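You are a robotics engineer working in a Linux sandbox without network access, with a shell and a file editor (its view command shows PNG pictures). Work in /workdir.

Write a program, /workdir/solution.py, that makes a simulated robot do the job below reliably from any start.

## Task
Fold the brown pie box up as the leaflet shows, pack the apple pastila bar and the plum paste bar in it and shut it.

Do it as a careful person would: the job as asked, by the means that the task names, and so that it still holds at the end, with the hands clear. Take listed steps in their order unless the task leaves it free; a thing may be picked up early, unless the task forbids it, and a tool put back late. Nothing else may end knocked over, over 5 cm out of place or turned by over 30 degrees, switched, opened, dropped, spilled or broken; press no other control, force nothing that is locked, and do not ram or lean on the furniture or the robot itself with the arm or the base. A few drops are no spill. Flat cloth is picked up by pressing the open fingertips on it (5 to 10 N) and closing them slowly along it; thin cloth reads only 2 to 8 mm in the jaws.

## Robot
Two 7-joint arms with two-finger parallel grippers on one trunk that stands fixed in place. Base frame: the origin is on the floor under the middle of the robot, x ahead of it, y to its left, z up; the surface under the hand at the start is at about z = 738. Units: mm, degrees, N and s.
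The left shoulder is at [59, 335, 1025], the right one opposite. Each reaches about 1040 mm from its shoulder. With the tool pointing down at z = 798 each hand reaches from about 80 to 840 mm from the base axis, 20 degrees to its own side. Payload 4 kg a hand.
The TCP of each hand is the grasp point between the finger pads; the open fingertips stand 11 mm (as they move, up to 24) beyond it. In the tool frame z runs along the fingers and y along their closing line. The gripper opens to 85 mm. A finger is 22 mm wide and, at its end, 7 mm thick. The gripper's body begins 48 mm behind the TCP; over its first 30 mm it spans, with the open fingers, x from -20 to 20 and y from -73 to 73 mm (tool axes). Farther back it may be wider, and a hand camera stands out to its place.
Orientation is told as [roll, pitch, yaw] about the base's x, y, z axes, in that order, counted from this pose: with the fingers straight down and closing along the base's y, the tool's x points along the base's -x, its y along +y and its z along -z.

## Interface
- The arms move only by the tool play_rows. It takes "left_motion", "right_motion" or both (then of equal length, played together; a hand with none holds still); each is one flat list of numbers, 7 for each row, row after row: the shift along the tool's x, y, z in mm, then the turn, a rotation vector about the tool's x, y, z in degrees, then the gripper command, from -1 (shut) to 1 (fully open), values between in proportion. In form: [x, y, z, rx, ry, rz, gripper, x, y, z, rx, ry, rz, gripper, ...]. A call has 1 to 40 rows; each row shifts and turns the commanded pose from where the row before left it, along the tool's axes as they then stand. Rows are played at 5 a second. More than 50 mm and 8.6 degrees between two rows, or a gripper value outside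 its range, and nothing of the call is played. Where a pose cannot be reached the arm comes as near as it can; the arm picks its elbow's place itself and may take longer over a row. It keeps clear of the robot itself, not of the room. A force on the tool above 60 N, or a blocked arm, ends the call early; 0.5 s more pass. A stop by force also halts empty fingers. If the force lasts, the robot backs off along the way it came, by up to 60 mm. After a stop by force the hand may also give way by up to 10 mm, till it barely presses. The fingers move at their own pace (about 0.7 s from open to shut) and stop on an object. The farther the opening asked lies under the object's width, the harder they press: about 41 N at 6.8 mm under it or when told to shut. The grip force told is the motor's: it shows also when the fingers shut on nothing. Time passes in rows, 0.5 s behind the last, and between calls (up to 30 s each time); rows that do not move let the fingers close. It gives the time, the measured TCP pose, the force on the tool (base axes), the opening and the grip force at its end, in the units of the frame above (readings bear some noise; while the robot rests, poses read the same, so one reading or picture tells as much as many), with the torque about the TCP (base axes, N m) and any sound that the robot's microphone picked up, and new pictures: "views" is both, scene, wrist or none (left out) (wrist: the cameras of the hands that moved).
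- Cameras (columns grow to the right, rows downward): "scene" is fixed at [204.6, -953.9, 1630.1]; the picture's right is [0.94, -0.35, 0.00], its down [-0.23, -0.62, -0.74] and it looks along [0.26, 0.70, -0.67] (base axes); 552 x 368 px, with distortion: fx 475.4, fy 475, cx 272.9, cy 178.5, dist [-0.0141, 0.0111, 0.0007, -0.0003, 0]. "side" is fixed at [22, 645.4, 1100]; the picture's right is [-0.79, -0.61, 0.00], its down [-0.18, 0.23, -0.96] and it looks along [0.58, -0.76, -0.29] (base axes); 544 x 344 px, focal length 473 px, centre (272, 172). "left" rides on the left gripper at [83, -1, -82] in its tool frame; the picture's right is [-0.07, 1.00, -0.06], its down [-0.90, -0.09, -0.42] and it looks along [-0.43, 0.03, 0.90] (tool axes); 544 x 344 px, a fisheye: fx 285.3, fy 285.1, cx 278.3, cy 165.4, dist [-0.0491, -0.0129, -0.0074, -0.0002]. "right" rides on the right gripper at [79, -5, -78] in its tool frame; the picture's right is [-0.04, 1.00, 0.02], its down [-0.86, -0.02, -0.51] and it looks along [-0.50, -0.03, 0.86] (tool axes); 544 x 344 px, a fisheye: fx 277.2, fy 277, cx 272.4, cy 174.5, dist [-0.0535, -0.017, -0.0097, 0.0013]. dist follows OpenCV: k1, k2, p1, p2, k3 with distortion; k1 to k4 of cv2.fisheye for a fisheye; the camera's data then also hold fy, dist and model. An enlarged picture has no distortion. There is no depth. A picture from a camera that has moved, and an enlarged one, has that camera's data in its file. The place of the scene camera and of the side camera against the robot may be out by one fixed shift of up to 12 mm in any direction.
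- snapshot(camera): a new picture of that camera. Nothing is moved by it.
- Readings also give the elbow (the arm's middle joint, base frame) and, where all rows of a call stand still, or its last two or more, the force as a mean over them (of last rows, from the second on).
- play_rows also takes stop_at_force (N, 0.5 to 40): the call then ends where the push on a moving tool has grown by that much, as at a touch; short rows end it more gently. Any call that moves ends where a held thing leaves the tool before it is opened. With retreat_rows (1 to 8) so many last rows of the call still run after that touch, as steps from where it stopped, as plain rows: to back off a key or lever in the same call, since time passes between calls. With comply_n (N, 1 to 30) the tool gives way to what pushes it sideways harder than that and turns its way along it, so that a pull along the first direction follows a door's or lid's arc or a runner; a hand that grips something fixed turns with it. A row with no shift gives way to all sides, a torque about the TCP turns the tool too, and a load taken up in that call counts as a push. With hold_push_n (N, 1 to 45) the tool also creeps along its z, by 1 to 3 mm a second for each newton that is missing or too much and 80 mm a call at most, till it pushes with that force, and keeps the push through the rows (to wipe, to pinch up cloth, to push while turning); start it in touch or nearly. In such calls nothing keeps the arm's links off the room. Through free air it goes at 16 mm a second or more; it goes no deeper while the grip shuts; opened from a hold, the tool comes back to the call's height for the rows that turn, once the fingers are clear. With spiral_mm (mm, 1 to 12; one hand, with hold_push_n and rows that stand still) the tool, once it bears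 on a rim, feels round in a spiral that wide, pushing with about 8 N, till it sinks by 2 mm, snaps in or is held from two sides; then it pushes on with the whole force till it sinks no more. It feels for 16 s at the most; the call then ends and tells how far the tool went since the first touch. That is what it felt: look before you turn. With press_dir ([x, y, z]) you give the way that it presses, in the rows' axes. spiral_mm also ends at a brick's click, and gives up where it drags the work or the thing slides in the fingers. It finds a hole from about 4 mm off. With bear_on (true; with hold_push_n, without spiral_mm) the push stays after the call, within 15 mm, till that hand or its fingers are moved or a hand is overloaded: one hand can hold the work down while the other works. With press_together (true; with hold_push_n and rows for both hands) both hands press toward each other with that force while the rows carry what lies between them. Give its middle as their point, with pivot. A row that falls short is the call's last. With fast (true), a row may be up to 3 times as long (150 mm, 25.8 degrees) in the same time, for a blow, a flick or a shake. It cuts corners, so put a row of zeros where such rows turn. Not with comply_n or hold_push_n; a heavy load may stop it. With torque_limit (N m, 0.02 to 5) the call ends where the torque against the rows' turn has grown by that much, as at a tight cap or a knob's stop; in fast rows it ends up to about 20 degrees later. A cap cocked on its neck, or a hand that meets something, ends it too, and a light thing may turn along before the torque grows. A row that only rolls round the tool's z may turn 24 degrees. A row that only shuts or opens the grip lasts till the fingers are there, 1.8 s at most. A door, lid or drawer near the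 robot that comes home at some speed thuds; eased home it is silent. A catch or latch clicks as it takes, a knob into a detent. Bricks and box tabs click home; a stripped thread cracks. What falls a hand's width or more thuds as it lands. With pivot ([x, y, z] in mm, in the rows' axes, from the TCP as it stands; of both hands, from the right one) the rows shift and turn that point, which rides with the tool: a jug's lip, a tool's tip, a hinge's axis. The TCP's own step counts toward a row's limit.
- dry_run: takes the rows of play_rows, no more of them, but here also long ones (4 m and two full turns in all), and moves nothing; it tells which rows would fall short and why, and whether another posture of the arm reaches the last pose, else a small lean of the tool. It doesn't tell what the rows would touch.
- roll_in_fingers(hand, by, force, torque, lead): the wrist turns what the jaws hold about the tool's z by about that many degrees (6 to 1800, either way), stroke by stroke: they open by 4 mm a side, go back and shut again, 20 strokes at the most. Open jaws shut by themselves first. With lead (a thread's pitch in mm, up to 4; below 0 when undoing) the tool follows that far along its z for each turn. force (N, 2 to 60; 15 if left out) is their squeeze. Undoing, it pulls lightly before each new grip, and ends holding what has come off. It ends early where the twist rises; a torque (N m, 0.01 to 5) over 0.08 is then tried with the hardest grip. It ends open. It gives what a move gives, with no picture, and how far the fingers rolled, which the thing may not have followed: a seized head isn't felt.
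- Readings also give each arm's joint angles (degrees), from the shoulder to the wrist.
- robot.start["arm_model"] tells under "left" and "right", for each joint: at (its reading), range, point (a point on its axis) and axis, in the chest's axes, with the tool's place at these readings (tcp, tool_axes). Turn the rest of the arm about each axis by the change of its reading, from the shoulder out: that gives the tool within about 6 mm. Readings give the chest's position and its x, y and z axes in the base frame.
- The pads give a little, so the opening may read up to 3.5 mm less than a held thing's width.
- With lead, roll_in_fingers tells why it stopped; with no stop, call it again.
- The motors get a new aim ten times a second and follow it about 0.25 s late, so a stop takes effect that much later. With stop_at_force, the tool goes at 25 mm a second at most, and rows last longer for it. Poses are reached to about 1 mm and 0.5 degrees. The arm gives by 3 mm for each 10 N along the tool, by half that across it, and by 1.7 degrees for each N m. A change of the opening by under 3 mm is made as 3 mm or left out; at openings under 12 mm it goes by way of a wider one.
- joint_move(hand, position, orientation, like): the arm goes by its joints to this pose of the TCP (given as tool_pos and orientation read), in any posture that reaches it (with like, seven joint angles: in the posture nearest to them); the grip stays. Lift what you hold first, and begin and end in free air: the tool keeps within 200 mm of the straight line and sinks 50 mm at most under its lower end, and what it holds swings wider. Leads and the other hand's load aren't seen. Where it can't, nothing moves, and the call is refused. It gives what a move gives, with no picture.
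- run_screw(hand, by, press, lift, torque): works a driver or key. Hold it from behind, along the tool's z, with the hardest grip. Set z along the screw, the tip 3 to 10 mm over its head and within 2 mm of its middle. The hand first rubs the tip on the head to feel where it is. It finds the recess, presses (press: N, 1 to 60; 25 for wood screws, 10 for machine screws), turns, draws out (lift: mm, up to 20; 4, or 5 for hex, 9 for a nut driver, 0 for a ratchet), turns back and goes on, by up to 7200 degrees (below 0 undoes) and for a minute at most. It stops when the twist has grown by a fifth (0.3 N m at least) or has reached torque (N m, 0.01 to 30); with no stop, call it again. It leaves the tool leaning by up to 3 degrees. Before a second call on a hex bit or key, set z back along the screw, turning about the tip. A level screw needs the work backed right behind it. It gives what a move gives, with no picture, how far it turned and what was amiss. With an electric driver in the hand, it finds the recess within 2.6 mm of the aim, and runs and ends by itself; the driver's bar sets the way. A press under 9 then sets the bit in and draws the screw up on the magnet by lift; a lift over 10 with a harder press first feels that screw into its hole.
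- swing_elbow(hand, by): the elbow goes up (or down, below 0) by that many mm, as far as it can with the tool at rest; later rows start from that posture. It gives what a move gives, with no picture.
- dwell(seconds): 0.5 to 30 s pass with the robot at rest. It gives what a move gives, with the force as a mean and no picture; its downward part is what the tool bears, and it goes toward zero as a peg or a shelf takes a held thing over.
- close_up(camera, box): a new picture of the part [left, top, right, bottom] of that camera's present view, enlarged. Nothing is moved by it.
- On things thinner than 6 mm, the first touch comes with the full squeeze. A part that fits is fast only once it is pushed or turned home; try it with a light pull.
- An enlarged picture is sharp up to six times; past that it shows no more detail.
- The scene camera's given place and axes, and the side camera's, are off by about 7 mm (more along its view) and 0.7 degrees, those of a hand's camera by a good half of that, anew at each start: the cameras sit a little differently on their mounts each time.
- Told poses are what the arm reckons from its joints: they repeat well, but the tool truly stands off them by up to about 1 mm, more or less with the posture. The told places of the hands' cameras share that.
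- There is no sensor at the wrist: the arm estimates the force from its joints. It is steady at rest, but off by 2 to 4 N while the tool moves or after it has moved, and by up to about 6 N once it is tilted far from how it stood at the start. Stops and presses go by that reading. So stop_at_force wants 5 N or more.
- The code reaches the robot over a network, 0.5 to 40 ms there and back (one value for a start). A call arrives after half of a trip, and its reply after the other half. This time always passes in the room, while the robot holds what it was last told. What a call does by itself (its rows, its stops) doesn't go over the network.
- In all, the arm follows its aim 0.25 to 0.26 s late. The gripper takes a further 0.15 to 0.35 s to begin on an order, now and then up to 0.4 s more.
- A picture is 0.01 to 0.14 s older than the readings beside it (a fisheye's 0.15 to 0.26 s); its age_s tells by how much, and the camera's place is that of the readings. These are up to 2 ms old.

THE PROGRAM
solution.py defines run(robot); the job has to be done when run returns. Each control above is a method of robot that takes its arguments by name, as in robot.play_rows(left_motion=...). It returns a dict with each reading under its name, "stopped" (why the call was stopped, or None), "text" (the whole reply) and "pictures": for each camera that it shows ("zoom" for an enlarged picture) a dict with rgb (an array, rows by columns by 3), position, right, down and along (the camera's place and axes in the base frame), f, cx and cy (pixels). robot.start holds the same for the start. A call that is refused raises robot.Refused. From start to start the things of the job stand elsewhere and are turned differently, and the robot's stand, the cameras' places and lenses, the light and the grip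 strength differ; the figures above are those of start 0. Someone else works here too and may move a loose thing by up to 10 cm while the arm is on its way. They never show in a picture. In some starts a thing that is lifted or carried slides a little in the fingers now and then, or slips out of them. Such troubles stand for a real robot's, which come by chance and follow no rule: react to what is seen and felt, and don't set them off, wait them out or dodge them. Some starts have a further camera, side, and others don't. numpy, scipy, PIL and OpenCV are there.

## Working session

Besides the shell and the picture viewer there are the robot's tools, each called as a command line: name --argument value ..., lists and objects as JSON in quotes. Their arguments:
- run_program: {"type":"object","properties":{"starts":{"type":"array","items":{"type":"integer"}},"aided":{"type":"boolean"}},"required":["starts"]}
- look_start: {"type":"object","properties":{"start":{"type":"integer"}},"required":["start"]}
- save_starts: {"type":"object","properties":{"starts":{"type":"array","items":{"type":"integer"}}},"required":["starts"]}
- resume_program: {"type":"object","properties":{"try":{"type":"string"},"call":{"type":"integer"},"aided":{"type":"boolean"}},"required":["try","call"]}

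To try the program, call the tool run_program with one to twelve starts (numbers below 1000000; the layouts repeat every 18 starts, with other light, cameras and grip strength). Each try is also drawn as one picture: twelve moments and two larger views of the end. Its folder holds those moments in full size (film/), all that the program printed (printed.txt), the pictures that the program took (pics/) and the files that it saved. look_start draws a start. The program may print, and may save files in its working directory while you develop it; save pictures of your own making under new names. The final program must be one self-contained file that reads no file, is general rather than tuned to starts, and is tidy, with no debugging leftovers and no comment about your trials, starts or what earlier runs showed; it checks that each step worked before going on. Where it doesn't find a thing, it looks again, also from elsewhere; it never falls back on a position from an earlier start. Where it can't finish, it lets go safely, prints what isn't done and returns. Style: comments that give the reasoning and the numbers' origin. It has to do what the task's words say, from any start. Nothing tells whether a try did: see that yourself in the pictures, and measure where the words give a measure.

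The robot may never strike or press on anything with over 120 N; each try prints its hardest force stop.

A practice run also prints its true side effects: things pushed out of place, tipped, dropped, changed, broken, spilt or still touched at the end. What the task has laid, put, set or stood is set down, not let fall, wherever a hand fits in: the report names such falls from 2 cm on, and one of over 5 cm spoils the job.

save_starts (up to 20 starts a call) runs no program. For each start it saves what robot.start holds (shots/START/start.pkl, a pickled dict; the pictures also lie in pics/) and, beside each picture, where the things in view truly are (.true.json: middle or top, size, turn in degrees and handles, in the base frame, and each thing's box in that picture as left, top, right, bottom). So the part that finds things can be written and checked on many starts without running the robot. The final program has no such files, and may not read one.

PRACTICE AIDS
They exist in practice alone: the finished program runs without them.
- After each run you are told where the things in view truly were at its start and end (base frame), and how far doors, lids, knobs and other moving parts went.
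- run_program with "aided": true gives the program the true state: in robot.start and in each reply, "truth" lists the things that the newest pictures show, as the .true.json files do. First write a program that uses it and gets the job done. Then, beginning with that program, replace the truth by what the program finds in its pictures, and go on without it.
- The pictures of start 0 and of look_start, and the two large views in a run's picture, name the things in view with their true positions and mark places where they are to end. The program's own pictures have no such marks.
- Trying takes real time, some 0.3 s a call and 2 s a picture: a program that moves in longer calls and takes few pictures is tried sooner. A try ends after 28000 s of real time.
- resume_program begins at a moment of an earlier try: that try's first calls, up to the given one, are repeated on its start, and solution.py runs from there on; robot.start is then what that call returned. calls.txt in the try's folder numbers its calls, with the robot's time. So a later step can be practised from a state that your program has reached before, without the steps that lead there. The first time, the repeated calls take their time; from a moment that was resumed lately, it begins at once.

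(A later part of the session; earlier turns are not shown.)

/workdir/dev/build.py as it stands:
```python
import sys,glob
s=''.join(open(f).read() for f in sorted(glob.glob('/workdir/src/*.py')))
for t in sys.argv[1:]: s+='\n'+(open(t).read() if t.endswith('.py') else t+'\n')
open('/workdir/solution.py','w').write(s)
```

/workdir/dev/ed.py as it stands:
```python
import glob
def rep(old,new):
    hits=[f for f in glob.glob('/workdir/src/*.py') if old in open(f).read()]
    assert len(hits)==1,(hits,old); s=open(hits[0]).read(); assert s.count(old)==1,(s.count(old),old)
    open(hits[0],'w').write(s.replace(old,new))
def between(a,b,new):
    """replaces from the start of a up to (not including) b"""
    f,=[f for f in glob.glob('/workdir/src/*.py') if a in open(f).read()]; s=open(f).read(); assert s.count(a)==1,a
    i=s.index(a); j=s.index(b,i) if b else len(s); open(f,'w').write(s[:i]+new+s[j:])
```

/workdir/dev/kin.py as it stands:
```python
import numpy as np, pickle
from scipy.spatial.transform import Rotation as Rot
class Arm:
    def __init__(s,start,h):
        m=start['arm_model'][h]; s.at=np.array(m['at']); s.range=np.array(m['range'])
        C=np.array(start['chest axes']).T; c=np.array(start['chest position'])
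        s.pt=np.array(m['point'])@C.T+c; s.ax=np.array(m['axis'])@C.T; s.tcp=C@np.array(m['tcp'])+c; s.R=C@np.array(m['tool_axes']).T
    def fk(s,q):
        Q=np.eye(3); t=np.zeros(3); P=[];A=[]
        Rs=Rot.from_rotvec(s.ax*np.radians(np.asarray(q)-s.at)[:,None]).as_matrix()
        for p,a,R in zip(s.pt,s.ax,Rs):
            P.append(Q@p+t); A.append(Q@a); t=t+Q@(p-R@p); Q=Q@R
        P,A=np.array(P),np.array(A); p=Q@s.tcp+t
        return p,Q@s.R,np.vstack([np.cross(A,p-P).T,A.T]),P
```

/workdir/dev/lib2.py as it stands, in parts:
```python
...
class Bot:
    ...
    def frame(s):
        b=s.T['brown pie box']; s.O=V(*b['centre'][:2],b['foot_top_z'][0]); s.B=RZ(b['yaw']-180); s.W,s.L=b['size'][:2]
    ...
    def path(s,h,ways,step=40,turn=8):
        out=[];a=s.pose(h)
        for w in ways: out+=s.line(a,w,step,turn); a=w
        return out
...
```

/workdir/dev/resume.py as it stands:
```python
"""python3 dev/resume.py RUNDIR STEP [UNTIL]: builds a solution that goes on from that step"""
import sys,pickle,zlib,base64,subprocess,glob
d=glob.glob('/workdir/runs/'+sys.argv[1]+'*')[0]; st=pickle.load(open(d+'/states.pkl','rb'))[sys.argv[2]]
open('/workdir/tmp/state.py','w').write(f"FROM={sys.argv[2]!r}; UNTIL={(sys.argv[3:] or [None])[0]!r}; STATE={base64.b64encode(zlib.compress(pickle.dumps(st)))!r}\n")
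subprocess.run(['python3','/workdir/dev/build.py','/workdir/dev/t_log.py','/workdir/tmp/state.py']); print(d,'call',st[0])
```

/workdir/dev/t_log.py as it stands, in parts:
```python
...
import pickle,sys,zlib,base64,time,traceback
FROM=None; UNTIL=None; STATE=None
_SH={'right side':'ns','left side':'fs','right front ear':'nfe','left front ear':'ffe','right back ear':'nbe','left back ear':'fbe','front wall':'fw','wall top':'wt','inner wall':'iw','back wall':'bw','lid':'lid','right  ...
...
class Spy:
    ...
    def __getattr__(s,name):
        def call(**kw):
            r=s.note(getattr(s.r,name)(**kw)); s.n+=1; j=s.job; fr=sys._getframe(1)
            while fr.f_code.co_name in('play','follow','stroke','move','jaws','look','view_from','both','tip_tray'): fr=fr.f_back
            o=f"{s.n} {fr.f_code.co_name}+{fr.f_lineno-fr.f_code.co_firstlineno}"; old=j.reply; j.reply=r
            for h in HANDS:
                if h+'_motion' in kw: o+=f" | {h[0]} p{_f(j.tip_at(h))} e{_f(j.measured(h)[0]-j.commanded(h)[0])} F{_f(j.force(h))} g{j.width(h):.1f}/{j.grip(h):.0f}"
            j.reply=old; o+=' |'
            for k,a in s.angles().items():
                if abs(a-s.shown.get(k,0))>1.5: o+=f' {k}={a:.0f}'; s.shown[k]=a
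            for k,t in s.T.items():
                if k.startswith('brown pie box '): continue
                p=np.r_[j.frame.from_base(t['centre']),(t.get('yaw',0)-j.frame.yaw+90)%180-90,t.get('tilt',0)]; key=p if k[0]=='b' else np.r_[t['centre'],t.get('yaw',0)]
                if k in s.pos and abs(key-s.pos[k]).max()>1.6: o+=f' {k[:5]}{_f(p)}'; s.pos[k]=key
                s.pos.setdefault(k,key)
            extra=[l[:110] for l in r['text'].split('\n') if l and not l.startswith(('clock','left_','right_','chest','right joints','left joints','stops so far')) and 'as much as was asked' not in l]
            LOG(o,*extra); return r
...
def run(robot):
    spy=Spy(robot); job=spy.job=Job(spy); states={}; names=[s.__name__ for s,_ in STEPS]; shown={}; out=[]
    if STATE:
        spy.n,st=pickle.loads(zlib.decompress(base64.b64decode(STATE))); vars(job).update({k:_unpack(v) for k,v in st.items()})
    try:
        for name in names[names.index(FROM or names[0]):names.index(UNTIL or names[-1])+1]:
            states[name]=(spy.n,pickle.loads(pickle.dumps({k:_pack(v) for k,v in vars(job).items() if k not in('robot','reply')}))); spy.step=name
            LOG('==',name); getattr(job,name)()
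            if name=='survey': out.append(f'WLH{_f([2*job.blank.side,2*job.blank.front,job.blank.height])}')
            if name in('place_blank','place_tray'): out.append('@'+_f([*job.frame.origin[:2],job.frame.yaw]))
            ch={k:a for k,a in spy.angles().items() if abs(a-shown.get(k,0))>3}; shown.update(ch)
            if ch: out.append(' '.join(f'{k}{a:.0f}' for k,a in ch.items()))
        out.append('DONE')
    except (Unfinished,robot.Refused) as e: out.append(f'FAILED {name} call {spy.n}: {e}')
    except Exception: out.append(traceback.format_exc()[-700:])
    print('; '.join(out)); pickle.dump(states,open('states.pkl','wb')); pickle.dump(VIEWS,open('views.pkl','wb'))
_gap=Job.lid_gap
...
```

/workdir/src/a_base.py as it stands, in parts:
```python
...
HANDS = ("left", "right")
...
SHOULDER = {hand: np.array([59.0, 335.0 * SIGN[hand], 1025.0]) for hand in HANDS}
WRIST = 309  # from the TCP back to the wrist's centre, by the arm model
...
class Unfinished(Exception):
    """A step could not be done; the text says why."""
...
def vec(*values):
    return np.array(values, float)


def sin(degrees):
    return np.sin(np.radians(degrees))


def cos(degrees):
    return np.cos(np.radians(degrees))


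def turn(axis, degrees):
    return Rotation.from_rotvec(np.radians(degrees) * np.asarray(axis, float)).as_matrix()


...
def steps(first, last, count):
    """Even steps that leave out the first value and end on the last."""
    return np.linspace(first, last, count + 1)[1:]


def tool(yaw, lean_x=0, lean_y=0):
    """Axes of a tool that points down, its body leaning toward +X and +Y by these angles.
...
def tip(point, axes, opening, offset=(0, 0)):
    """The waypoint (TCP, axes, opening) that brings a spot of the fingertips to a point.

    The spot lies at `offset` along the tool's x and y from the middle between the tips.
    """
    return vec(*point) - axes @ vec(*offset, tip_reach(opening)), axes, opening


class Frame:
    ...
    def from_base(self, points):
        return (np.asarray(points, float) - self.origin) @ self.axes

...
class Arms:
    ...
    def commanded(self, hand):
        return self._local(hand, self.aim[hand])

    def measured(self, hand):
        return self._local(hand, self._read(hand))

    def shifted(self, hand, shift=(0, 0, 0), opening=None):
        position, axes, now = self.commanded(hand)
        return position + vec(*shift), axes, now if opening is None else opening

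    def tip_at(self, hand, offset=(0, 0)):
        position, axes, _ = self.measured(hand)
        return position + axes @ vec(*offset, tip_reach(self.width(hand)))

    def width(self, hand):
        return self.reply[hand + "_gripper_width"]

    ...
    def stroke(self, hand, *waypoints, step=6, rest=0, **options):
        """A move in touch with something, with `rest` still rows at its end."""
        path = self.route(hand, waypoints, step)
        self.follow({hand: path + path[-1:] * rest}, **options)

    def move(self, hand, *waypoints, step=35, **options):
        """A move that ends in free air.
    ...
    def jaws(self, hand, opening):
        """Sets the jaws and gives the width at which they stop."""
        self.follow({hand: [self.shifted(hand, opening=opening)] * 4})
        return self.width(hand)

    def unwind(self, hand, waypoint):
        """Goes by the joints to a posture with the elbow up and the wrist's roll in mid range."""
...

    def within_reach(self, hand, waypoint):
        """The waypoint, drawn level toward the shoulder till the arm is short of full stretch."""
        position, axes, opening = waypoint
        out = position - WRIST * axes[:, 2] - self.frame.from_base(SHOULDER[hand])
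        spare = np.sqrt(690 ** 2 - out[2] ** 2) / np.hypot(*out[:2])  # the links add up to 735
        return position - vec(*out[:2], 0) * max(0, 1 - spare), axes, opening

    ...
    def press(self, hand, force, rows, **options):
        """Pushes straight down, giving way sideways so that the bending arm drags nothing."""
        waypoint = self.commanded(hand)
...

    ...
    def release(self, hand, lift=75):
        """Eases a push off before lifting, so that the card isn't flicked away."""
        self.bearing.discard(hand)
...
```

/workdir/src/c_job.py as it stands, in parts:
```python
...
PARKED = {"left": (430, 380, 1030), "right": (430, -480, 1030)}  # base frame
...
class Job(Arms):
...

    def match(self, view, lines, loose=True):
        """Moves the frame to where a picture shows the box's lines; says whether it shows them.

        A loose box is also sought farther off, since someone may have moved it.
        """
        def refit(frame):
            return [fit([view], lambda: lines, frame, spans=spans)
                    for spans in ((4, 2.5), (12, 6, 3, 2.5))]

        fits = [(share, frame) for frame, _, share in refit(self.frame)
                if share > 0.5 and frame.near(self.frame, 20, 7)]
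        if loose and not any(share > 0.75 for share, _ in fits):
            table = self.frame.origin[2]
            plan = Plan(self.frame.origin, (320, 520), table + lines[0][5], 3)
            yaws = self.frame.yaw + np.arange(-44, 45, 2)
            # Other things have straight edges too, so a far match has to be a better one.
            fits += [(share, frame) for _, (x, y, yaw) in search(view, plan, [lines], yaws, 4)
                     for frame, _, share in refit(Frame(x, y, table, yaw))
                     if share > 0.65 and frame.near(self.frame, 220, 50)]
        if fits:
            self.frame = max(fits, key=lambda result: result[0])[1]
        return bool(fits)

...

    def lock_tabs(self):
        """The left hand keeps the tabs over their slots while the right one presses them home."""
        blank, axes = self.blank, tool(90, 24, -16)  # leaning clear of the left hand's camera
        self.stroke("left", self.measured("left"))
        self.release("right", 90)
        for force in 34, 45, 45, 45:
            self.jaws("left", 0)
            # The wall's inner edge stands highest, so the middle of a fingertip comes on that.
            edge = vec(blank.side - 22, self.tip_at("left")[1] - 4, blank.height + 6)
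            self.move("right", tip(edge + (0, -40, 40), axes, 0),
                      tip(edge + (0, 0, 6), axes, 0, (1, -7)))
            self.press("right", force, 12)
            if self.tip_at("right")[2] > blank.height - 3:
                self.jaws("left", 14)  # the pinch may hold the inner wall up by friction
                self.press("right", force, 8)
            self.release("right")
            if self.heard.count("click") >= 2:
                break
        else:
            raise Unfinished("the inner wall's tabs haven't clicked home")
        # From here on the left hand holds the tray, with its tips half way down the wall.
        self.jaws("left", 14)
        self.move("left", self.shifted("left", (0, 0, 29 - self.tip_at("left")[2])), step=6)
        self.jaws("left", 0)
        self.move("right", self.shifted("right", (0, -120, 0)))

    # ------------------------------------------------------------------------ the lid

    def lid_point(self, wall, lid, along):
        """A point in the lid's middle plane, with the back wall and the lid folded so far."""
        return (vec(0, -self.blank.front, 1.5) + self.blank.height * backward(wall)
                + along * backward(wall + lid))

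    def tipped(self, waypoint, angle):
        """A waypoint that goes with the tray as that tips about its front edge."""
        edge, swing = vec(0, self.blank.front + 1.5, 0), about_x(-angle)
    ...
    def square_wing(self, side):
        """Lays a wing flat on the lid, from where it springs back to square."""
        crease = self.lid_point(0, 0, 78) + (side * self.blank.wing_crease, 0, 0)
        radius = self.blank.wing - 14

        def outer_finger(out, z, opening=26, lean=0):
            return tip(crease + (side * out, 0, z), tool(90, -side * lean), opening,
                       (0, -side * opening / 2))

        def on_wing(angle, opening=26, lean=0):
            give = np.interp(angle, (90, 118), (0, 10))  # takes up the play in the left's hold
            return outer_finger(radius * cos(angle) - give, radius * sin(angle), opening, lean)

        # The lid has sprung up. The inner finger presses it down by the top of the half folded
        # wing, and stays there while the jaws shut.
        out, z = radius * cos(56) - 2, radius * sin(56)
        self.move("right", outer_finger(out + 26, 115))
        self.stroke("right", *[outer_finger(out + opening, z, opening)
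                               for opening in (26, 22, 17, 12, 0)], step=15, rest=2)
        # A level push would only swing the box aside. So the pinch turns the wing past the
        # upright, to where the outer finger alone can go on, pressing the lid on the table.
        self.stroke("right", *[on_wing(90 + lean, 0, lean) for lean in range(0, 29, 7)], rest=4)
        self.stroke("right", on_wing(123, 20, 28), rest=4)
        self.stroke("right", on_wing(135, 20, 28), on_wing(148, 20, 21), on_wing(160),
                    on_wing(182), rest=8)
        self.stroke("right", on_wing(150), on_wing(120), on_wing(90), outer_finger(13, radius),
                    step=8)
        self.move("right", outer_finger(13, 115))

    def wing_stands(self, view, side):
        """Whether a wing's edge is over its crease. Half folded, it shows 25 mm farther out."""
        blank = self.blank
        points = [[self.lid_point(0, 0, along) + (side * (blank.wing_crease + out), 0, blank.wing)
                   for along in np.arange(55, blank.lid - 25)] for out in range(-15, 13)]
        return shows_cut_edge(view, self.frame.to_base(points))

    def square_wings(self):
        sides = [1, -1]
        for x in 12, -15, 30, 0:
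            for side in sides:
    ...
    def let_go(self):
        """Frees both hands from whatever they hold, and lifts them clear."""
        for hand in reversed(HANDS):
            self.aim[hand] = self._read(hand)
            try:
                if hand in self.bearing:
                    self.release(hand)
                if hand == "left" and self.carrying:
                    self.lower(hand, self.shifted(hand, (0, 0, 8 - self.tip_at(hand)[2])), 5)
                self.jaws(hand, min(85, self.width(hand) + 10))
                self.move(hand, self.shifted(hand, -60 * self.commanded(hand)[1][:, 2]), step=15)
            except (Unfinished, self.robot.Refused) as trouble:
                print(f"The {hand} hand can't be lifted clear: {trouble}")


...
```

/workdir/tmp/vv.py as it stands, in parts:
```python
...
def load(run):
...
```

```bash
cd /workdir && python3 - <<'E'
import pickle
s=pickle.load(open('/workdir/shots/0/start.pkl','rb'))
print(s['arm_model']['right']['range'],[k for k in s if 'joint' in k or 'elbow' in k])
E
PYTHONPATH=dev python3 - <<'E'
from ed import *
rep('''    def within_reach(self, hand, waypoint):
        """The waypoint, drawn level toward the shoulder till the arm is short of full stretch."""
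        position, axes, opening = waypoint
        out = position - WRIST * axes[:, 2] - self.frame.from_base(SHOULDER[hand])
        spare = np.sqrt(690 ** 2 - out[2] ** 2) / np.hypot(*out[:2])  # the links add up to 735
''','''    def span(self, hand, waypoint):
        """The line from the shoulder to the wrist. The links between them add up to 735 mm."""
        return waypoint[0] - WRIST * waypoint[1][:, 2] - self.frame.from_base(SHOULDER[hand])

    def within_reach(self, hand, waypoint):
        """The waypoint, drawn level toward the shoulder till the arm is short of full stretch."""
        position, axes, opening = waypoint
        out = self.span(hand, waypoint)
        spare = np.sqrt(690 ** 2 - out[2] ** 2) / np.hypot(*out[:2])
''')
rep('''        blank, axes = self.blank, tool(90, 24, -16)  # leaning clear of the left hand's camera
''','''        blank = self.blank
        # The right hand leans clear of the left one's camera: along the wall as far as its
        # reach allows, since fingertips that slope across the wall may slide off it.
        for axes in tool(90, 24, -16), tool(90, 16, -23), tool(90, 8, -30):
            highest = tip((blank.side - 29, blank.front - 8, blank.height + 80), axes, 0)
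            if np.linalg.norm(self.span("right", highest)) < 718:
                break
''')
s=open('dev/t_log.py').read()
s=s.replace("            j.reply=old; o+=' |'\n","            j.reply=old; o+=' |'; JOINTS.append((s.n,getattr(s,'step',''),o.split()[1],*[r.get(h+'_joint angles') for h in HANDS],*[r.get(h+'_elbow') for h in HANDS]))\n")
s=s.replace("FROM=None;","JOINTS=[]; FROM=None;").replace("print('; '.join(out));","print('; '.join(out)); pickle.dump(JOINTS,open('joints.pkl','wb'));")
open('dev/t_log.py','w').write(s)
E
python3 dev/build.py dev/t_log.py "UNTIL='raise_back'"
```

```text
[[-175.0, 175.0], [-126.0, 126.0], [-175.0, 175.0], [2.0, 145.0], [-175.0, 175.0], [-117.0, 117.0], [-175.0, 175.0]] ['left_joint angles', 'left_elbow', 'right_joint angles', 'right_elbow']
```

run_program --starts '[131,134]' --aided true

```text
start 131: the program ran to its end; ended at 489 s after 145 calls; force stops 0; side effects: pie box front is still touched; pie box inner is still touched; picture: runs/102_start131/film.png
truly, at the start (base frame, mm): brown pie box middle [588.0, 8.0, 742.0], turned -131.0 degrees; apple pastila bar middle [655.0, 349.0, 760.0], turned -167.0 degrees; brown pie box inside top [589.0, 7.0, 743.0], turned -131.0 degrees; plum paste bar middle [593.0, 422.0, 760.0], turned 43.0 degrees; sweets board middle [626.0, 372.0, 747.0], turned -47.0 degrees; brown pie box right front ear middle [440.0, -10.0, 742.0], turned to -0.0 degrees (shut 90.0, open 0.0); brown pie box left front ear middle [586.0, 157.0, 742.0], turned to -0.0 degrees (shut 90.0, open 0.0); brown pie box right side middle [515.0, -76.0, 742.0], turned to -0.0 degrees (shut 90.0, open 0.0); brown pie box wall top middle [491.0, 93.0, 742.0], turned to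 -0.0 degrees (shut 90.0, open 0.0); brown pie box inner wall middle [468.0, 113.0, 742.0], turned to 0.0 degrees (shut 90.0, open 0.0); brown pie box front wall middle [514.0, 73.0, 742.0], turned to -0.0 degrees (shut 90.0, open 0.0); brown pie box right back ear middle [588.0, -140.0, 742.0], turned to 0.0 degrees (shut 90.0, open 0.0); brown pie box left side middle [662.0, 92.0, 742.0], turned to -0.0 degrees (shut 90.0, open 0.0); brown pie box back wall middle [663.0, -57.0, 742.0], turned to -0.0 degrees (shut 90.0, open 0.0)
truly, at the end (base frame, mm): brown pie box middle [575.0, -143.0, 742.0], turned -157.0 degrees; apple pastila bar middle [655.0, 349.0, 760.0], turned -167.0 degrees; brown pie box inside top [576.0, -145.0, 743.0], turned -157.0 degrees; plum paste bar middle [593.0, 422.0, 760.0], turned 43.0 degrees; brown pie box right front ear middle [500.0, -101.0, 769.0], turned to 89.6 degrees (shut 90.0, open 0.0); brown pie box wall top middle [549.0, -80.0, 796.0], turned to 91.3 degrees (shut 90.0, open 0.0); brown pie box front wall middle [547.0, -77.0, 769.0], turned to 89.6 degrees (shut 90.0, open 0.0); brown pie box inner wall middle [550.0, -83.0, 769.0], turned to 89.3 degrees (shut 90.0, open 0.0); brown pie box right side middle [498.0, -176.0, 769.0], turned to 89.6 degrees (shut 90.0, open 0.0); brown pie box left front ear middle [597.0, -60.0, 769.0], turned to 89.6 degrees (shut 90.0, open 0.0); brown pie box left side middle [653.0, -110.0, 769.0], turned to 89.6 degrees (shut 90.0, open 0.0); brown pie box right back ear middle [552.0, -229.0, 769.0], turned to 87.5 degrees (shut 90.0, open 0.0); brown pie box left back ear middle [653.0, -186.0, 769.0], turned to 86.8 degrees (shut 90.0, open 0.0); brown pie box back wall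 middle [614.0, -234.0, 742.0], turned to 0.0 degrees (shut 90.0, open 0.0); brown pie box lid middle [650.0, -321.0, 742.0], turned to 0.0 degrees (shut 90.0, open 0.0); brown pie box right lid wing middle [559.0, -363.0, 742.0], turned to 0.0 degrees (shut 90.0, open 0.0)
truly, parts that move: brown pie box right front ear turns from 90 (shut) to 0 (open) degrees: -0 at the start, -78.9 to 150.1 on the way, 89.6 at the end; brown pie box left front ear turns from 90 (shut) to 0 (open) degrees: -0 at the start, -77.4 to 150.3 on the way, 89.6 at the end; brown pie box right side turns from 90 (shut) to 0 (open) degrees: -0 at the start, -0 to 161.7 on the way, 89.6 at the end; brown pie box wall top turns from 90 (shut) to 0 (open) degrees: -0 at the start, -0.2 to 92.6 on the way, 91.3 at the end; brown pie box inner wall turns from 90 (shut) to 0 (open) degrees: 0 at the start, 0 to 127.9 on the way, 89.3 at the end; brown pie box front wall turns from 90 (shut) to 0 (open) degrees: -0 at the start, -0.6 to 90.5 on the way, 89.6 at the end; brown pie box right back ear turns from 90 (shut) to 0 (open) degrees: 0 at the start, -78.9 to 150.7 on the way, 87.5 at the end; brown pie box left side turns from 90 (shut) to 0 (open) degrees: -0 at the start, -0 to 160.9 on the way, 89.6 at the end
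WLH[168 143 55]; @[583 -146 22]; ns88 fs86 nfe-40 ffe-37 nbe-40 fbe-37; nfe87 ffe87 nbe88 fbe87; fw30 iw32; fw90 wt58 iw121; FAILED lock_tabs call 145: an arm can't take a pose: right hand out of reach, approached as far as the arm can: row 1 (row 1: joint 6 at its end (1 is at the shoulder); short by 19.0 mm and 0.0 degrees)

start 134: the program ran to its end; ended at 571 s after 174 calls; force stops 0; side effects: pie box front is still touched; pie box inner is still touched; picture: runs/102_start134/film.png
truly, at the start (base frame, mm): brown pie box middle [518.0, -302.0, 733.0], turned 167.0 degrees; apple pastila bar middle [575.0, 62.0, 751.0], turned 170.0 degrees; brown pie box inside top [517.0, -304.0, 734.0], turned 167.0 degrees; plum paste bar middle [577.0, -4.0, 751.0], turned -4.0 degrees; brown pie box back wall middle [495.0, -399.0, 733.0], turned to -0.0 degrees (shut 90.0, open 0.0); sweets board middle [580.0, 48.0, 738.0], turned -100.0 degrees; brown pie box left back ear middle [599.0, -422.0, 733.0], turned to 0.0 degrees (shut 90.0, open 0.0); brown pie box left side middle [621.0, -326.0, 733.0], turned to -0.0 degrees (shut 90.0, open 0.0); brown pie box right back ear middle [392.0, -375.0, 733.0], turned to 0.0 degrees (shut 90.0, open 0.0); brown pie box right side middle [414.0, -278.0, 733.0], turned to -0.0 degrees (shut 90.0, open 0.0); brown pie box lid middle [474.0, -491.0, 733.0], turned to 0.0 degrees (shut 90.0, open 0.0); brown pie box front wall middle [540.0, -206.0, 733.0], turned to -0.0 degrees (shut 90.0, open 0.0); brown pie box left lid wing middle [566.0, -515.0, 733.0], turned to 0.0 degrees (shut 90.0, open 0.0); brown pie box right lid wing middle [381.0, -472.0, 733.0], turned to 0.0 degrees (shut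 90.0, open 0.0); brown pie box left front ear middle [644.0, -229.0, 733.0], turned to -0.0 degrees (shut 90.0, open 0.0); brown pie box wall top middle [547.0, -177.0, 733.0], turned to -0.0 degrees (shut 90.0, open 0.0)
truly, at the end (base frame, mm): brown pie box middle [519.0, -211.0, 733.0], turned 166.0 degrees; apple pastila bar middle [575.0, 62.0, 751.0], turned 170.0 degrees; brown pie box inside top [518.0, -213.0, 734.0], turned 166.0 degrees; plum paste bar middle [577.0, -4.0, 751.0], turned -4.0 degrees; brown pie box right front ear middle [487.0, -132.0, 759.0], turned to 89.6 degrees (shut 90.0, open 0.0); brown pie box wall top middle [535.0, -143.0, 785.0], turned to 91.6 degrees (shut 90.0, open 0.0); brown pie box front wall middle [536.0, -140.0, 759.0], turned to 89.7 degrees (shut 90.0, open 0.0); brown pie box inner wall middle [535.0, -146.0, 759.0], turned to 89.0 degrees (shut 90.0, open 0.0); brown pie box right side middle [441.0, -192.0, 759.0], turned to 89.7 degrees (shut 90.0, open 0.0); brown pie box left front ear middle [583.0, -155.0, 759.0], turned to 89.6 degrees (shut 90.0, open 0.0); brown pie box lid flap middle [454.0, -475.0, 763.0], turned to 53.9 degrees (shut 90.0, open 0.0); brown pie box right back ear middle [452.0, -268.0, 759.0], turned to 86.7 degrees (shut 90.0, open 0.0); brown pie box left side middle [596.0, -230.0, 759.0], turned to 89.7 degrees (shut 90.0, open 0.0); brown pie box left back ear middle [551.0, -292.0, 759.0], turned to 87.2 degrees (shut 90.0, open 0.0); brown pie box right lid wing middle [401.0, -383.0, 761.0], turned to 95.3 degrees (shut 90.0, open 0.0); brown pie box back wall middle [495.0, -307.0, 735.0], turned to 4.3 degrees (shut 90.0, open 0.0)
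truly, parts that move: brown pie box back wall turns from 90 (shut) to 0 (open) degrees: -0 at the start, -1.5 to 84.6 on the way, 4.3 at the end; brown pie box left back ear turns from 90 (shut) to 0 (open) degrees: 0 at the start, -78.3 to 150.2 on the way, 87.2 at the end; brown pie box left side turns from 90 (shut) to 0 (open) degrees: -0 at the start, -0 to 161 on the way, 89.7 at the end; brown pie box right back ear turns from 90 (shut) to 0 (open) degrees: 0 at the start, -78.9 to 149.6 on the way, 86.7 at the end; brown pie box right side turns from 90 (shut) to 0 (open) degrees: -0 at the start, -0 to 161.7 on the way, 89.7 at the end; brown pie box lid turns from 90 (shut) to 0 (open) degrees: 0 at the start, -2.3 to 7.7 on the way, -0.6 at the end; brown pie box front wall turns from 90 (shut) to 0 (open) degrees: -0 at the start, -1.1 to 90.5 on the way, 89.7 at the end; brown pie box left lid wing turns from 90 (shut) to 0 (open) degrees: 0 at the start, 0 to 172 on the way, 95.5 at the end
WLH[160 146 53]; @[506 -269 -11]; ns88 fs87 nfe-40 ffe-38 nbe-40 fbe-38; nfe87 ffe88 nbe87 fbe87; fw31 wt8 iw29; fw90 wt58 iw121; wt93 iw88; @[518 -211 -14]; bw34 nw56 fwg56 flap54; bw2 nw95 fwg96; FAILED raise_back call 174: an arm can't take a pose: right hand out of reach, approached as far as the arm can: row 11 (row 11: joint 2, 6, 7 at its end (1 is at the shoulder); short by 5.0 mm and 7.0 degrees)
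```

```bash
cd /workdir && cat > tmp/jt.py <<'E'
"""python3 tmp/jt.py RUN [first last]: joint angles; without a range, the extremes by step"""
import sys,pickle,glob,numpy as np
LIM=np.array([175,126,175,145,175,117,175])
for d in sorted(glob.glob('/workdir/runs/'+sys.argv[1]+'*')):
    J=[j for j in pickle.load(open(d+'/joints.pkl','rb')) if j[3] is not None]
    if len(sys.argv)>2:
        for j in J:
            if int(sys.argv[2])<=j[0]<=int(sys.argv[3]): print(j[0],j[2],np.round(j[4]).astype(int),np.round(j[6]).astype(int))
        continue
    out={}
    for j in J[2:]:
        for h,q in zip('lr',j[3:5]):
            m=LIM-np.abs(q); m[3]=min(m[3],q[3]-12)
            for k in np.flatnonzero(m<10):
                key=(j[1],h+str(k+1))
                if key not in out or m[k]<out[key][0]: out[key]=(m[k],j[0],round(q[k]))
    print(d[14:],'; '.join(f'{k[0]} {k[1]}={v[2]}@{v[1]}' for k,v in out.items()))
E
python3 tmp/jt.py 102; python3 tmp/jt.py 102_start131 136 145; python3 tmp/jt.py 102_start134 130 174; tail -9 runs/102_start131/log.txt | cut -c1-150
```

```text
102_start131 fold_sides r4=7@61; lock_tabs r4=7@143; lock_tabs r6=118@143
102_start134 raise_back r2=126@174; raise_back r6=-116@174; raise_back r7=175@174
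136 lock_tabs+15 [ 12  70 -12  32 -10  96 -85] [ 448 -252 1167]
137 press+3 [ 11  72 -14  31 -11  96 -82] [ 454 -260 1154]
138 lock_tabs+19 [ 11  72 -13  31 -11  96 -82] [ 455 -260 1153]
139 press+3 [ 10  75 -14  28 -12  99 -81] [ 460 -263 1138]
140 press+3 [ 10  78 -15  22 -13 104 -82] [ 466 -264 1114]
141 release+4 [ 11  78 -15   7 -14 118 -87] [ 465 -257 1111]
142 lock_tabs+27 [ 11  78 -15   7 -14 118 -87] [ 465 -257 1111]
143 lock_tabs+28 [ 11  78 -15   7 -14 118 -87] [ 466 -257 1110]
144 lock_tabs+29 [ 11  78 -15   7 -14 118 -87] [ 465 -257 1110]
145 lock_tabs+30 [  9  78 -33   8   3 117 -88] [ 467 -270 1112]
130 lock_tabs+28 [  6  57  17  56 -32  97 -88] [ 411 -298 1255]
131 lock_tabs+29 [  6  57  17  56 -32  97 -88] [ 411 -298 1255]
132 lock_tabs+30 [ -4  55  18  60 -28  98 -77] [ 405 -357 1264]
133 place_tray+10 [ -4  55  18  60 -28  98 -77] [ 405 -357 1264]
134 look_down+2 [ 11   9   9 125   7  29 -22] [ 125 -323 1440]
135 crease_lid+20 [-68  40  -4  92 -32 101  60] [ 154 -581 1349]
136 crease_lid+21 [-68  40  -4  92 -32 101  60] [ 154 -581 1349]
137 pinch+1 [-66  47  -5 101 -35  88  67] [ 183 -613 1311]
138 pinch+2 [-59  50  -9 115 -43  71  72] [ 221 -608 1296]
139 pinch+3 [-60  49  -9 114 -42  73  72] [ 213 -608 1301]
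140 crease_lid+23 [-60  56  -7 112 -41  66  75] [ 230 -632 1263]
141 crease_lid+24 [ 21  16  14 118  -7  46 -16] [ 170 -294 1429]
142 crease_lid+25 [-10  12  16 121 -36  60  34] [ 147 -351 1436]
143 crease_lid+30 [ -3  12  20 118 -37  61 -25] [ 150 -340 1436]
144 unpinch+3 [ -3  12  20 118 -37  61 -25] [ 149 -340 1436]
145 crease_lid+33 [ -7   6  24 106 -29  80 -31] [ 104 -342 1443]
146 pinch+1 [-16  32  17  72 -35  87  21] [ 276 -396 1380]
147 pinch+2 [-11  36  14  83 -38  71  25] [ 304 -384 1363]
148 pinch+3 [-12  36  14  82 -38  73  25] [ 299 -386 1366]
149 crease_lid+30 [-17  33   2  84 -31  69  74] [ 278 -402 1378]
150 unpinch+3 [-17  33   2  84 -31  69  74] [ 278 -402 1377]
151 crease_lid+33 [-22  30   3  72 -29  86  71] [ 250 -413 1391]
152 pinch+1 [-17  19  15  93 -32  80  26] [ 190 -375 1422]
153 pinch+2 [-15  21  13  98 -34  72  28] [ 204 -374 1418]
154 pinch+3 [-15  20  14  97 -33  74  27] [ 199 -374 1419]
155 crease_lid+37 [  8  40  26 113 -11  30   8] [ 331 -297 1345]
156 crease_lid+38 [-48  50  -7 100 -31  52  53] [ 271 -571 1298]
157 unpinch+3 [-48  50  -7 100 -32  52  53] [ 271 -571 1298]
158 crease_lid+41 [-50  45  -5  95 -28  63  50] [ 243 -561 1325]
159 square_wing+16 [ 14  44  46  87 -34  64 -66] [ 349 -264 1324]
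160 square_wing+17 [ 12  50  40  94 -39  52 -60] [ 379 -270 1292]
161 square_wing+21 [-36  43 -36 131 -53 -30 -35] [ 288 -503 1334]
162 square_wing+22 [-37  45 -37 133 -49 -33 -38] [ 290 -513 1326]
163 square_wing+23 [ -34   47  -34  107 -138  -38   50] [ 312 -505 1313]
164 square_wing+25 [ -34   50  -38   95 -141  -49   56] [ 321 -515 1298]
165 square_wing+27 [ -37   43  -43   91 -148  -59   61] [ 282 -504 1337]
166 square_wing+16 [ -49   25  -50  124 -152  -43   56] [ 169 -465 1408]
167 square_wing+17 [ -35   36  -34  128 -136  -28   42] [ 255 -474 1369]
168 square_wing+21 [ -34   58  -40   89 -152  -74   62] [ 352 -531 1252]
169 square_wing+22 [ -33   59  -39   87 -152  -75   62] [ 358 -532 1243]
170 square_wing+23 [ -34   44  -34  115 -137  -35   46] [ 298 -498 1328]
171 square_wing+25 [ -36   37  -36  124 -137  -32   44] [ 260 -484 1362]
172 square_wing+27 [ -46   28  -48  119 -151  -46   56] [ 188 -473 1399]
173 look_down+2 [ -63   27  -73  127 -126  -39  120] [ 134 -500 1403]
174 raise_back+4 [ -73  126 -157  102 -104 -116  175] [ 143 -661  778]
137 press+3 | r p[57 65 59] e[1 -1 -10] F[2 -1 33] g0.0/32 | wt=60 iw=119
138 lock_tabs+19 | l p[-44 68 13] e[-1 0 0] F[-2 -0 -0] g14.0/0 | wt=87 iw=93 heard: click, click
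139 press+3 | r p[56 63 55] e[1 -2 -14] F[2 -1 34] g0.0/32 | ns=90 fs=90 wt=93 iw=88
140 press+3 | r p[52 63 57] e[-2 -3 -14] F[2 2 1] g0.0/34 | brown[-2 1 2 0 0]
141 release+4 | r p[55 54 131] e[1 -13 -14] F[1 1 1] g0.0/33 |
142 lock_tabs+27 | l p[-43 68 12] e[-0 0 0] F[-2 -0 -0] g14.0/0 |
143 lock_tabs+28 | l p[-43 68 29] e[-0 0 0] F[-1 0 -0] g14.0/0 |
144 lock_tabs+29 | l p[-43 68 29] e[0 -0 0] F[-1 0 -0] g9.5/42 |
145 lock_tabs+30 | r p[53 44 132] e[-2 110 1] F[2 2 1] g0.0/34 | right hand out of reach, approached as far as the arm can: row 1 (row 1: joint 6 at i
```

```bash
cd /workdir
PYTHONPATH=dev python3 - <<'E'
from ed import *
between('    def lock_tabs(self):','    # ------------------------------------------------------------------------ the lid','''    def lock_tabs(self):
        """The left hand keeps the tabs over their slots while the right one presses them home."""
        blank = self.blank

        def over_wall(y, rise, axes):
            return tip((blank.side - 22, y, blank.height + rise), axes, 0, (1, -7))

        # The right hand leans clear of the left one's camera: along the wall as far as its
        # reach allows, since fingertips that slope across the wall may slide off it.
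        for axes in tool(90, 24, -16), tool(90, 16, -23), tool(90, 8, -30):
            if np.linalg.norm(self.span("right", over_wall(blank.front - 8, 25, axes))) < 700:
                break
        aside = over_wall(blank.front - 50, 50, tool(90, 8, -30))
        self.stroke("left", self.measured("left"))
        self.release("right", 90)
        for force in 34, 45, 45, 45:
            self.jaws("left", 0)
            # The wall's inner edge stands highest, so the middle of a fingertip comes on that.
            self.move("right", aside, over_wall(self.tip_at("left")[1] - 4, 12, axes))
            self.press("right", force, 12)
            if self.tip_at("right")[2] > blank.height - 3:
                self.jaws("left", 14)  # the pinch may hold the inner wall up by friction
                self.press("right", force, 8)
            self.release("right", blank.height + 22 - self.tip_at("right")[2])
            if self.heard.count("click") >= 2:
                break
        else:
            raise Unfinished("the inner wall's tabs haven't clicked home")
        # From here on the left hand holds the tray, with its tips half way down the wall.
        self.jaws("left", 14)
        self.move("left", self.shifted("left", (0, 0, 29 - self.tip_at("left")[2])), step=6)
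        self.jaws("left", 0)
        self.move("right", aside, over_wall(blank.front - 125, 60, aside[1]))

''')
rep('''    def match(self, view, lines, loose=True):''','''    def mend_wrist(self, hand):
        """Turns back a wrist that has bent through straight; it would soon meet its limits."""
        if self.reply[hand + "_joint angles"][5] < 0:
            waypoint = self.frame.from_base(PARKED[hand]), *self.commanded(hand)[1:]
            self.move(hand, waypoint)
            self.unwind(hand, waypoint)

    def match(self, view, lines, loose=True):''')
rep('''        self.move("right", outer_finger(13, 115))
''','''        self.move("right", outer_finger(13, 115))
        self.mend_wrist("right")
''')
rep('''                self.jaws(hand, min(85, self.width(hand) + 10))
''','''                width = self.width(hand)  # folded card opens with the jaws, so they open wide
                self.jaws(hand, 70 if 1 < width < 30 else min(85, width + 10))
''')
E
python3 dev/resume.py 102_start134 square_wings raise_back
```

```text
/workdir/runs/102_start134 call 158
```

resume_program --try "102_start134" --call 158 --aided true

```text
start 134: the program ran to its end; ended at 548 s after 9 calls; force stops 0; side effects: pie box front is still touched; pie box inner is still touched; picture: runs/103_start134/film.png
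truly, at the start (base frame, mm): brown pie box middle [518.0, -302.0, 733.0], turned 167.0 degrees; apple pastila bar middle [575.0, 62.0, 751.0], turned 170.0 degrees; brown pie box inside top [517.0, -304.0, 734.0], turned 167.0 degrees; plum paste bar middle [577.0, -4.0, 751.0], turned -4.0 degrees; brown pie box back wall middle [495.0, -399.0, 733.0], turned to -0.0 degrees (shut 90.0, open 0.0); sweets board middle [580.0, 48.0, 738.0], turned -100.0 degrees; brown pie box left back ear middle [599.0, -422.0, 733.0], turned to 0.0 degrees (shut 90.0, open 0.0); brown pie box left side middle [621.0, -326.0, 733.0], turned to -0.0 degrees (shut 90.0, open 0.0); brown pie box right back ear middle [392.0, -375.0, 733.0], turned to 0.0 degrees (shut 90.0, open 0.0); brown pie box right side middle [414.0, -278.0, 733.0], turned to -0.0 degrees (shut 90.0, open 0.0); brown pie box lid middle [474.0, -491.0, 733.0], turned to 0.0 degrees (shut 90.0, open 0.0); brown pie box front wall middle [540.0, -206.0, 733.0], turned to -0.0 degrees (shut 90.0, open 0.0); brown pie box left lid wing middle [566.0, -515.0, 733.0], turned to 0.0 degrees (shut 90.0, open 0.0); brown pie box right lid wing middle [381.0, -472.0, 733.0], turned to 0.0 degrees (shut 90.0, open 0.0); brown pie box left front ear middle [644.0, -229.0, 733.0], turned to -0.0 degrees (shut 90.0, open 0.0); brown pie box wall top middle [547.0, -177.0, 733.0], turned to -0.0 degrees (shut 90.0, open 0.0)
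truly, at the end (base frame, mm): brown pie box middle [518.0, -212.0, 733.0], turned 166.0 degrees; apple pastila bar middle [575.0, 62.0, 751.0], turned 170.0 degrees; brown pie box inside top [518.0, -213.0, 734.0], turned 166.0 degrees; plum paste bar middle [577.0, -4.0, 751.0], turned -4.0 degrees; brown pie box right front ear middle [487.0, -132.0, 759.0], turned to 89.6 degrees (shut 90.0, open 0.0); brown pie box wall top middle [535.0, -144.0, 785.0], turned to 92.0 degrees (shut 90.0, open 0.0); brown pie box front wall middle [536.0, -141.0, 759.0], turned to 89.6 degrees (shut 90.0, open 0.0); brown pie box inner wall middle [534.0, -147.0, 759.0], turned to 88.6 degrees (shut 90.0, open 0.0); brown pie box right side middle [441.0, -192.0, 759.0], turned to 89.7 degrees (shut 90.0, open 0.0); brown pie box left front ear middle [583.0, -156.0, 759.0], turned to 89.6 degrees (shut 90.0, open 0.0); brown pie box right back ear middle [452.0, -268.0, 759.0], turned to 86.7 degrees (shut 90.0, open 0.0); brown pie box left side middle [596.0, -231.0, 759.0], turned to 89.7 degrees (shut 90.0, open 0.0); brown pie box left back ear middle [550.0, -293.0, 759.0], turned to 87.2 degrees (shut 90.0, open 0.0); brown pie box back wall middle [494.0, -308.0, 734.0], turned to 2.8 degrees (shut 90.0, open 0.0); sweets board middle [580.0, 48.0, 738.0], turned -100.0 degrees; brown pie box lid middle [472.0, -399.0, 738.0], turned to -0.5 degrees (shut 90.0, open 0.0)
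truly, parts that move: brown pie box back wall turns from 90 (shut) to 0 (open) degrees: -0 at the start, -1.5 to 84.6 on the way, 2.8 at the end; brown pie box left back ear turns from 90 (shut) to 0 (open) degrees: 0 at the start, -78.3 to 150.2 on the way, 87.2 at the end; brown pie box left side turns from 90 (shut) to 0 (open) degrees: -0 at the start, -0 to 161 on the way, 89.7 at the end; brown pie box right back ear turns from 90 (shut) to 0 (open) degrees: 0 at the start, -78.9 to 149.6 on the way, 86.7 at the end; brown pie box right side turns from 90 (shut) to 0 (open) degrees: -0 at the start, -0 to 161.7 on the way, 89.7 at the end; brown pie box lid turns from 90 (shut) to 0 (open) degrees: 0 at the start, -2.1 to 7.7 on the way, -0.5 at the end; brown pie box front wall turns from 90 (shut) to 0 (open) degrees: -0 at the start, -1.1 to 90.5 on the way, 89.6 at the end; brown pie box left lid wing turns from 90 (shut) to 0 (open) degrees: 0 at the start, 0 to 172 on the way, 95.5 at the end
FAILED square_wings call 166: it found no way there; nothing moved
```

```bash
cd /workdir && python3 tmp/jt.py 103 159 180; python3 tmp/jt.py 103; python3 dev/resume.py 102_start131 lock_tabs
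```

```text
159 square_wing+16 [ 14  44  45  87 -33  64 -66] [ 348 -264 1325]
160 square_wing+17 [ 12  50  40  93 -39  52 -60] [ 378 -270 1293]
161 square_wing+21 [-36  44 -37 131 -53 -31 -34] [ 288 -506 1331]
162 square_wing+22 [-37  45 -38 133 -50 -33 -37] [ 291 -515 1324]
163 square_wing+23 [ -32   47  -32  107 -140  -37   52] [ 314 -498 1316]
164 square_wing+25 [ -33   49  -36   95 -143  -48   57] [ 322 -509 1302]
165 square_wing+27 [ -36   42  -42   91 -148  -59   61] [ 283 -502 1338]
166 mend_wrist+4 [ -60   21  -52   92 -163  -75   81] [ 127 -460 1419]
103_start134 
/workdir/runs/102_start131 call 131
```

```bash
cd /workdir
cat > tmp/wr.py <<'E'
import glob,pickle,sys
sys.path[:0]=['src','dev']
from a_base import *
from kin import Arm
A=Arm(pickle.load(open('shots/0/start.pkl','rb')),'right')
seen={}
for f in sorted(glob.glob('runs/*/states.pkl')):
    if int(f[5:8])<58: continue
    s=pickle.load(open(f,'rb'))
    if 'square_wings' in s:
        st=s['square_wings'][1]; seen[int(f.split('start')[1].split('/')[0])%18]=(f,st['frame'][2],st['blank'][2])
def wrist(fr,b,side,l,ly):
    ax=turn((0,1,0),-side*l)@tool(270,0,ly); r=b['wing']-14
    p=vec(side*(b['wing_crease']-l/3-r*sin(l)),-b['front']-b['height']-78,r*cos(l))-333*ax[:,2]
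    w=fr['axes']@p+fr['origin']-(59,-335,1025); d=np.linalg.norm(w); u=w/d
    el=np.arccos((d*d-421**2-314**2)/(2*421*314)); al=np.arctan2(421*np.sin(el),314+421*np.cos(el)); a=al-np.arcsin(w[2]/d)
    h=w[:2]/np.linalg.norm(w[:2]); fa=np.r_[h*np.cos(a),-np.sin(a)]; n=np.r_[-h*np.sin(a),-np.cos(a)]; t=fr['axes']@ax[:,2]
    # margin: how far the tool is from the cone of possible forearm directions (>0: no elbow place is singular)
    return round(d),round(np.degrees(np.arctan2(t@np.cross(fa,n),t@n))),round(np.degrees(np.arccos(fa@t))),round(np.degrees(np.arccos(u@t)-al))
for k in 0,1,5,6,7,8,15,17:
    f,fr,b=seen[k]; print(k,*[wrist(fr,b,1,24,ly) for ly in (0,-30,-40,-50)],'| near',*[wrist(fr,b,-1,l,-45) for l in (0,24)])
E
python3 tmp/wr.py
```

```text
0 (346, -125, 9, -5) (351, 99, 34, -3) (376, 88, 45, 6) (410, 79, 55, 17) | near (373, 60, 50, 27) (485, 41, 68, 55)
1 (385, -95, 4, 0) (409, 82, 35, 8) (437, 76, 47, 18) (471, 71, 59, 29) | near (435, 51, 56, 38) (544, 37, 76, 66)
5 (483, -33, 17, 14) (462, 84, 29, 6) (476, 84, 42, 12) (500, 81, 54, 20) | near (444, 64, 52, 28) (561, 45, 73, 60)
6 (297, 172, 12, -12) (363, 76, 39, 12) (401, 67, 50, 24) (443, 60, 61, 36) | near (399, 41, 56, 43) (495, 28, 73, 66)
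7 (368, -158, 4, -3) (410, 77, 37, 12) (442, 71, 49, 22) (480, 66, 61, 34) | near (424, 47, 56, 41) (528, 33, 75, 66)
8 (340, -167, 8, -8) (381, 83, 37, 8) (415, 74, 48, 19) (454, 67, 59, 31) | near (402, 48, 54, 38) (506, 33, 72, 63)
15 (327, -162, 9, -9) (362, 87, 36, 5) (395, 76, 47, 15) (433, 69, 58, 27) | near (394, 50, 53, 36) (499, 35, 71, 62)
17 (387, -70, 14, 5) (341, 117, 30, -12) (352, 106, 42, -8) (375, 97, 53, 1) | near (325, 80, 46, 9) (444, 52, 61, 41)
```

```bash
cd /workdir && cat > tmp/sim.py <<'E'
import glob,pickle,sys
sys.path[:0]=['src','dev']
from a_base import *
from kin import Arm
A=Arm(pickle.load(open('shots/0/start.pkl','rb')),'right')
def track(q,p1,R1,n=12,k=0,W=np.ones(7)):
    q=np.array(q,float); p0,R0,_,_=A.fk(q); rv=Rotation.from_matrix(R0.T@R1).as_rotvec()
    for t in steps(0,1,n):
        p,R=p0+(p1-p0)*t,R0@Rotation.from_rotvec(rv*t).as_matrix()
        for _ in range(4):
            a,B,J,_=A.fk(q); J=J.copy(); J[:3]/=300
            e=np.r_[(p-a)/300,Rotation.from_matrix(R@B.T).as_rotvec()]
            q+=np.degrees(W*(np.linalg.pinv(J*W)@e))
    return q
if __name__=='__main__':
    J={j[0]:j for j in pickle.load(open('runs/102_start134/joints.pkl','rb'))}
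    for a,b in (133,134),(134,135),(158,159),(159,160),(160,161),(162,163),(165,166),(167,168),(169,170):
        p,R,_,_=A.fk(J[b][4]); print(b,np.round(J[b][4]).astype(int),np.round(track(J[a][4],p,R)).astype(int))
E
python3 tmp/sim.py
```

```text
134 [ 11   9   9 125   7  29 -22] [ 12   9  10 125   7  29 -21]
135 [-68  40  -4  92 -32 101  60] [-57  40  15  92 -37 107  69]
159 [ 14  44  46  87 -34  64 -66] [  8  41  33  86 -24  60 -73]
160 [ 12  50  40  94 -39  52 -60] [ 12  50  41  94 -39  52 -60]
161 [-36  43 -36 131 -53 -30 -35] [-34  43 -33 131 -51 -29 -37]
163 [ -34   47  -34  107 -138  -38   50] [ -37   49  -39  107 -132  -41   45]
166 [ -49   25  -50  124 -152  -43   56] [ -48   25  -49  124 -152  -43   57]
168 [ -34   58  -40   89 -152  -74   62] [ -33   58  -39   89 -152  -74   62]
170 [ -34   44  -34  115 -137  -35   46] [ -34   44  -34  115 -136  -35   46]
```

```bash
cd /workdir && sed -i "s/^class M(Job):/class M(Job):\n    opening=dict(left=85,right=85)/" tmp/mock.py; time python3 tmp/mock.py place_blank shut 3 2>&1 | tail -30
```

```text
raise_front r6 1 neg 1 [(-18, 5)]
raise_front re 1 neg 1 [(-85, 5)]
lock_tabs r2 1 neg 0 [(7, 5)]
lock_tabs r6 1 neg 1 [(-20, 5)]
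lock_tabs re 1 neg 1 [(-85, 5)]
place_tray r6 1 neg 1 [(-25, 5)]
place_tray re 1 neg 1 [(-102, 5)]
crease_lid r2 1 neg 1 [(-11, 5)]
crease_lid r6 4 neg 1 [(-43, 5), (5, 6), (6, 15), (7, 6)]
crease_lid re 1 neg 1 [(-115, 5)]
square_wings r2 1 neg 0 [(2, 5)]
square_wings r6 1 neg 1 [(-48, 5)]
square_wings re 1 neg 1 [(-113, 5)]
raise_back r2 2 neg 1 [(-10, 5), (2, 8)]
raise_back r6 1 neg 1 [(-23, 5)]
raise_back re 1 neg 1 [(-112, 5)]
shut r2 2 neg 1 [(-10, 5), (2, 8)]
shut r6 1 neg 1 [(-56, 5)]
shut re 1 neg 1 [(-108, 5)]
fold_sides r4 4 neg 0 [(3, 6), (4, 6), (4, 6), (8, 8)]
fold_sides rS 5 neg 0 [(1, 6), (2, 6), (2, 6), (4, 8), (7, 8)]
fold_ears r4 3 neg 0 [(0, 6), (1, 6), (2, 6)]
fold_ears rS 3 neg 0 [(1, 6), (1, 6), (3, 6)]
square_wings r4 4 neg 0 [(2, 6), (4, 6), (5, 6), (7, 8)]
raise_back r7 6 neg 3 [(-86, 8), (-7, 17), (-3, 17), (3, 11), (6, 12), (7, 8)]
raise_back rS 1 neg 1 [(-104, 8)]
shut r7 6 neg 3 [(-86, 8), (-7, 17), (-3, 17), (3, 11), (6, 12), (8, 8)]
shut rS 1 neg 1 [(-104, 8)]
crease_lid r4 2 neg 0 [(2, 17), (4, 17)]
raise_back r4 1 neg 0 [(7, 17)]
real	0m20.417s
user	0m38.757s
sys	0m0.174s
```

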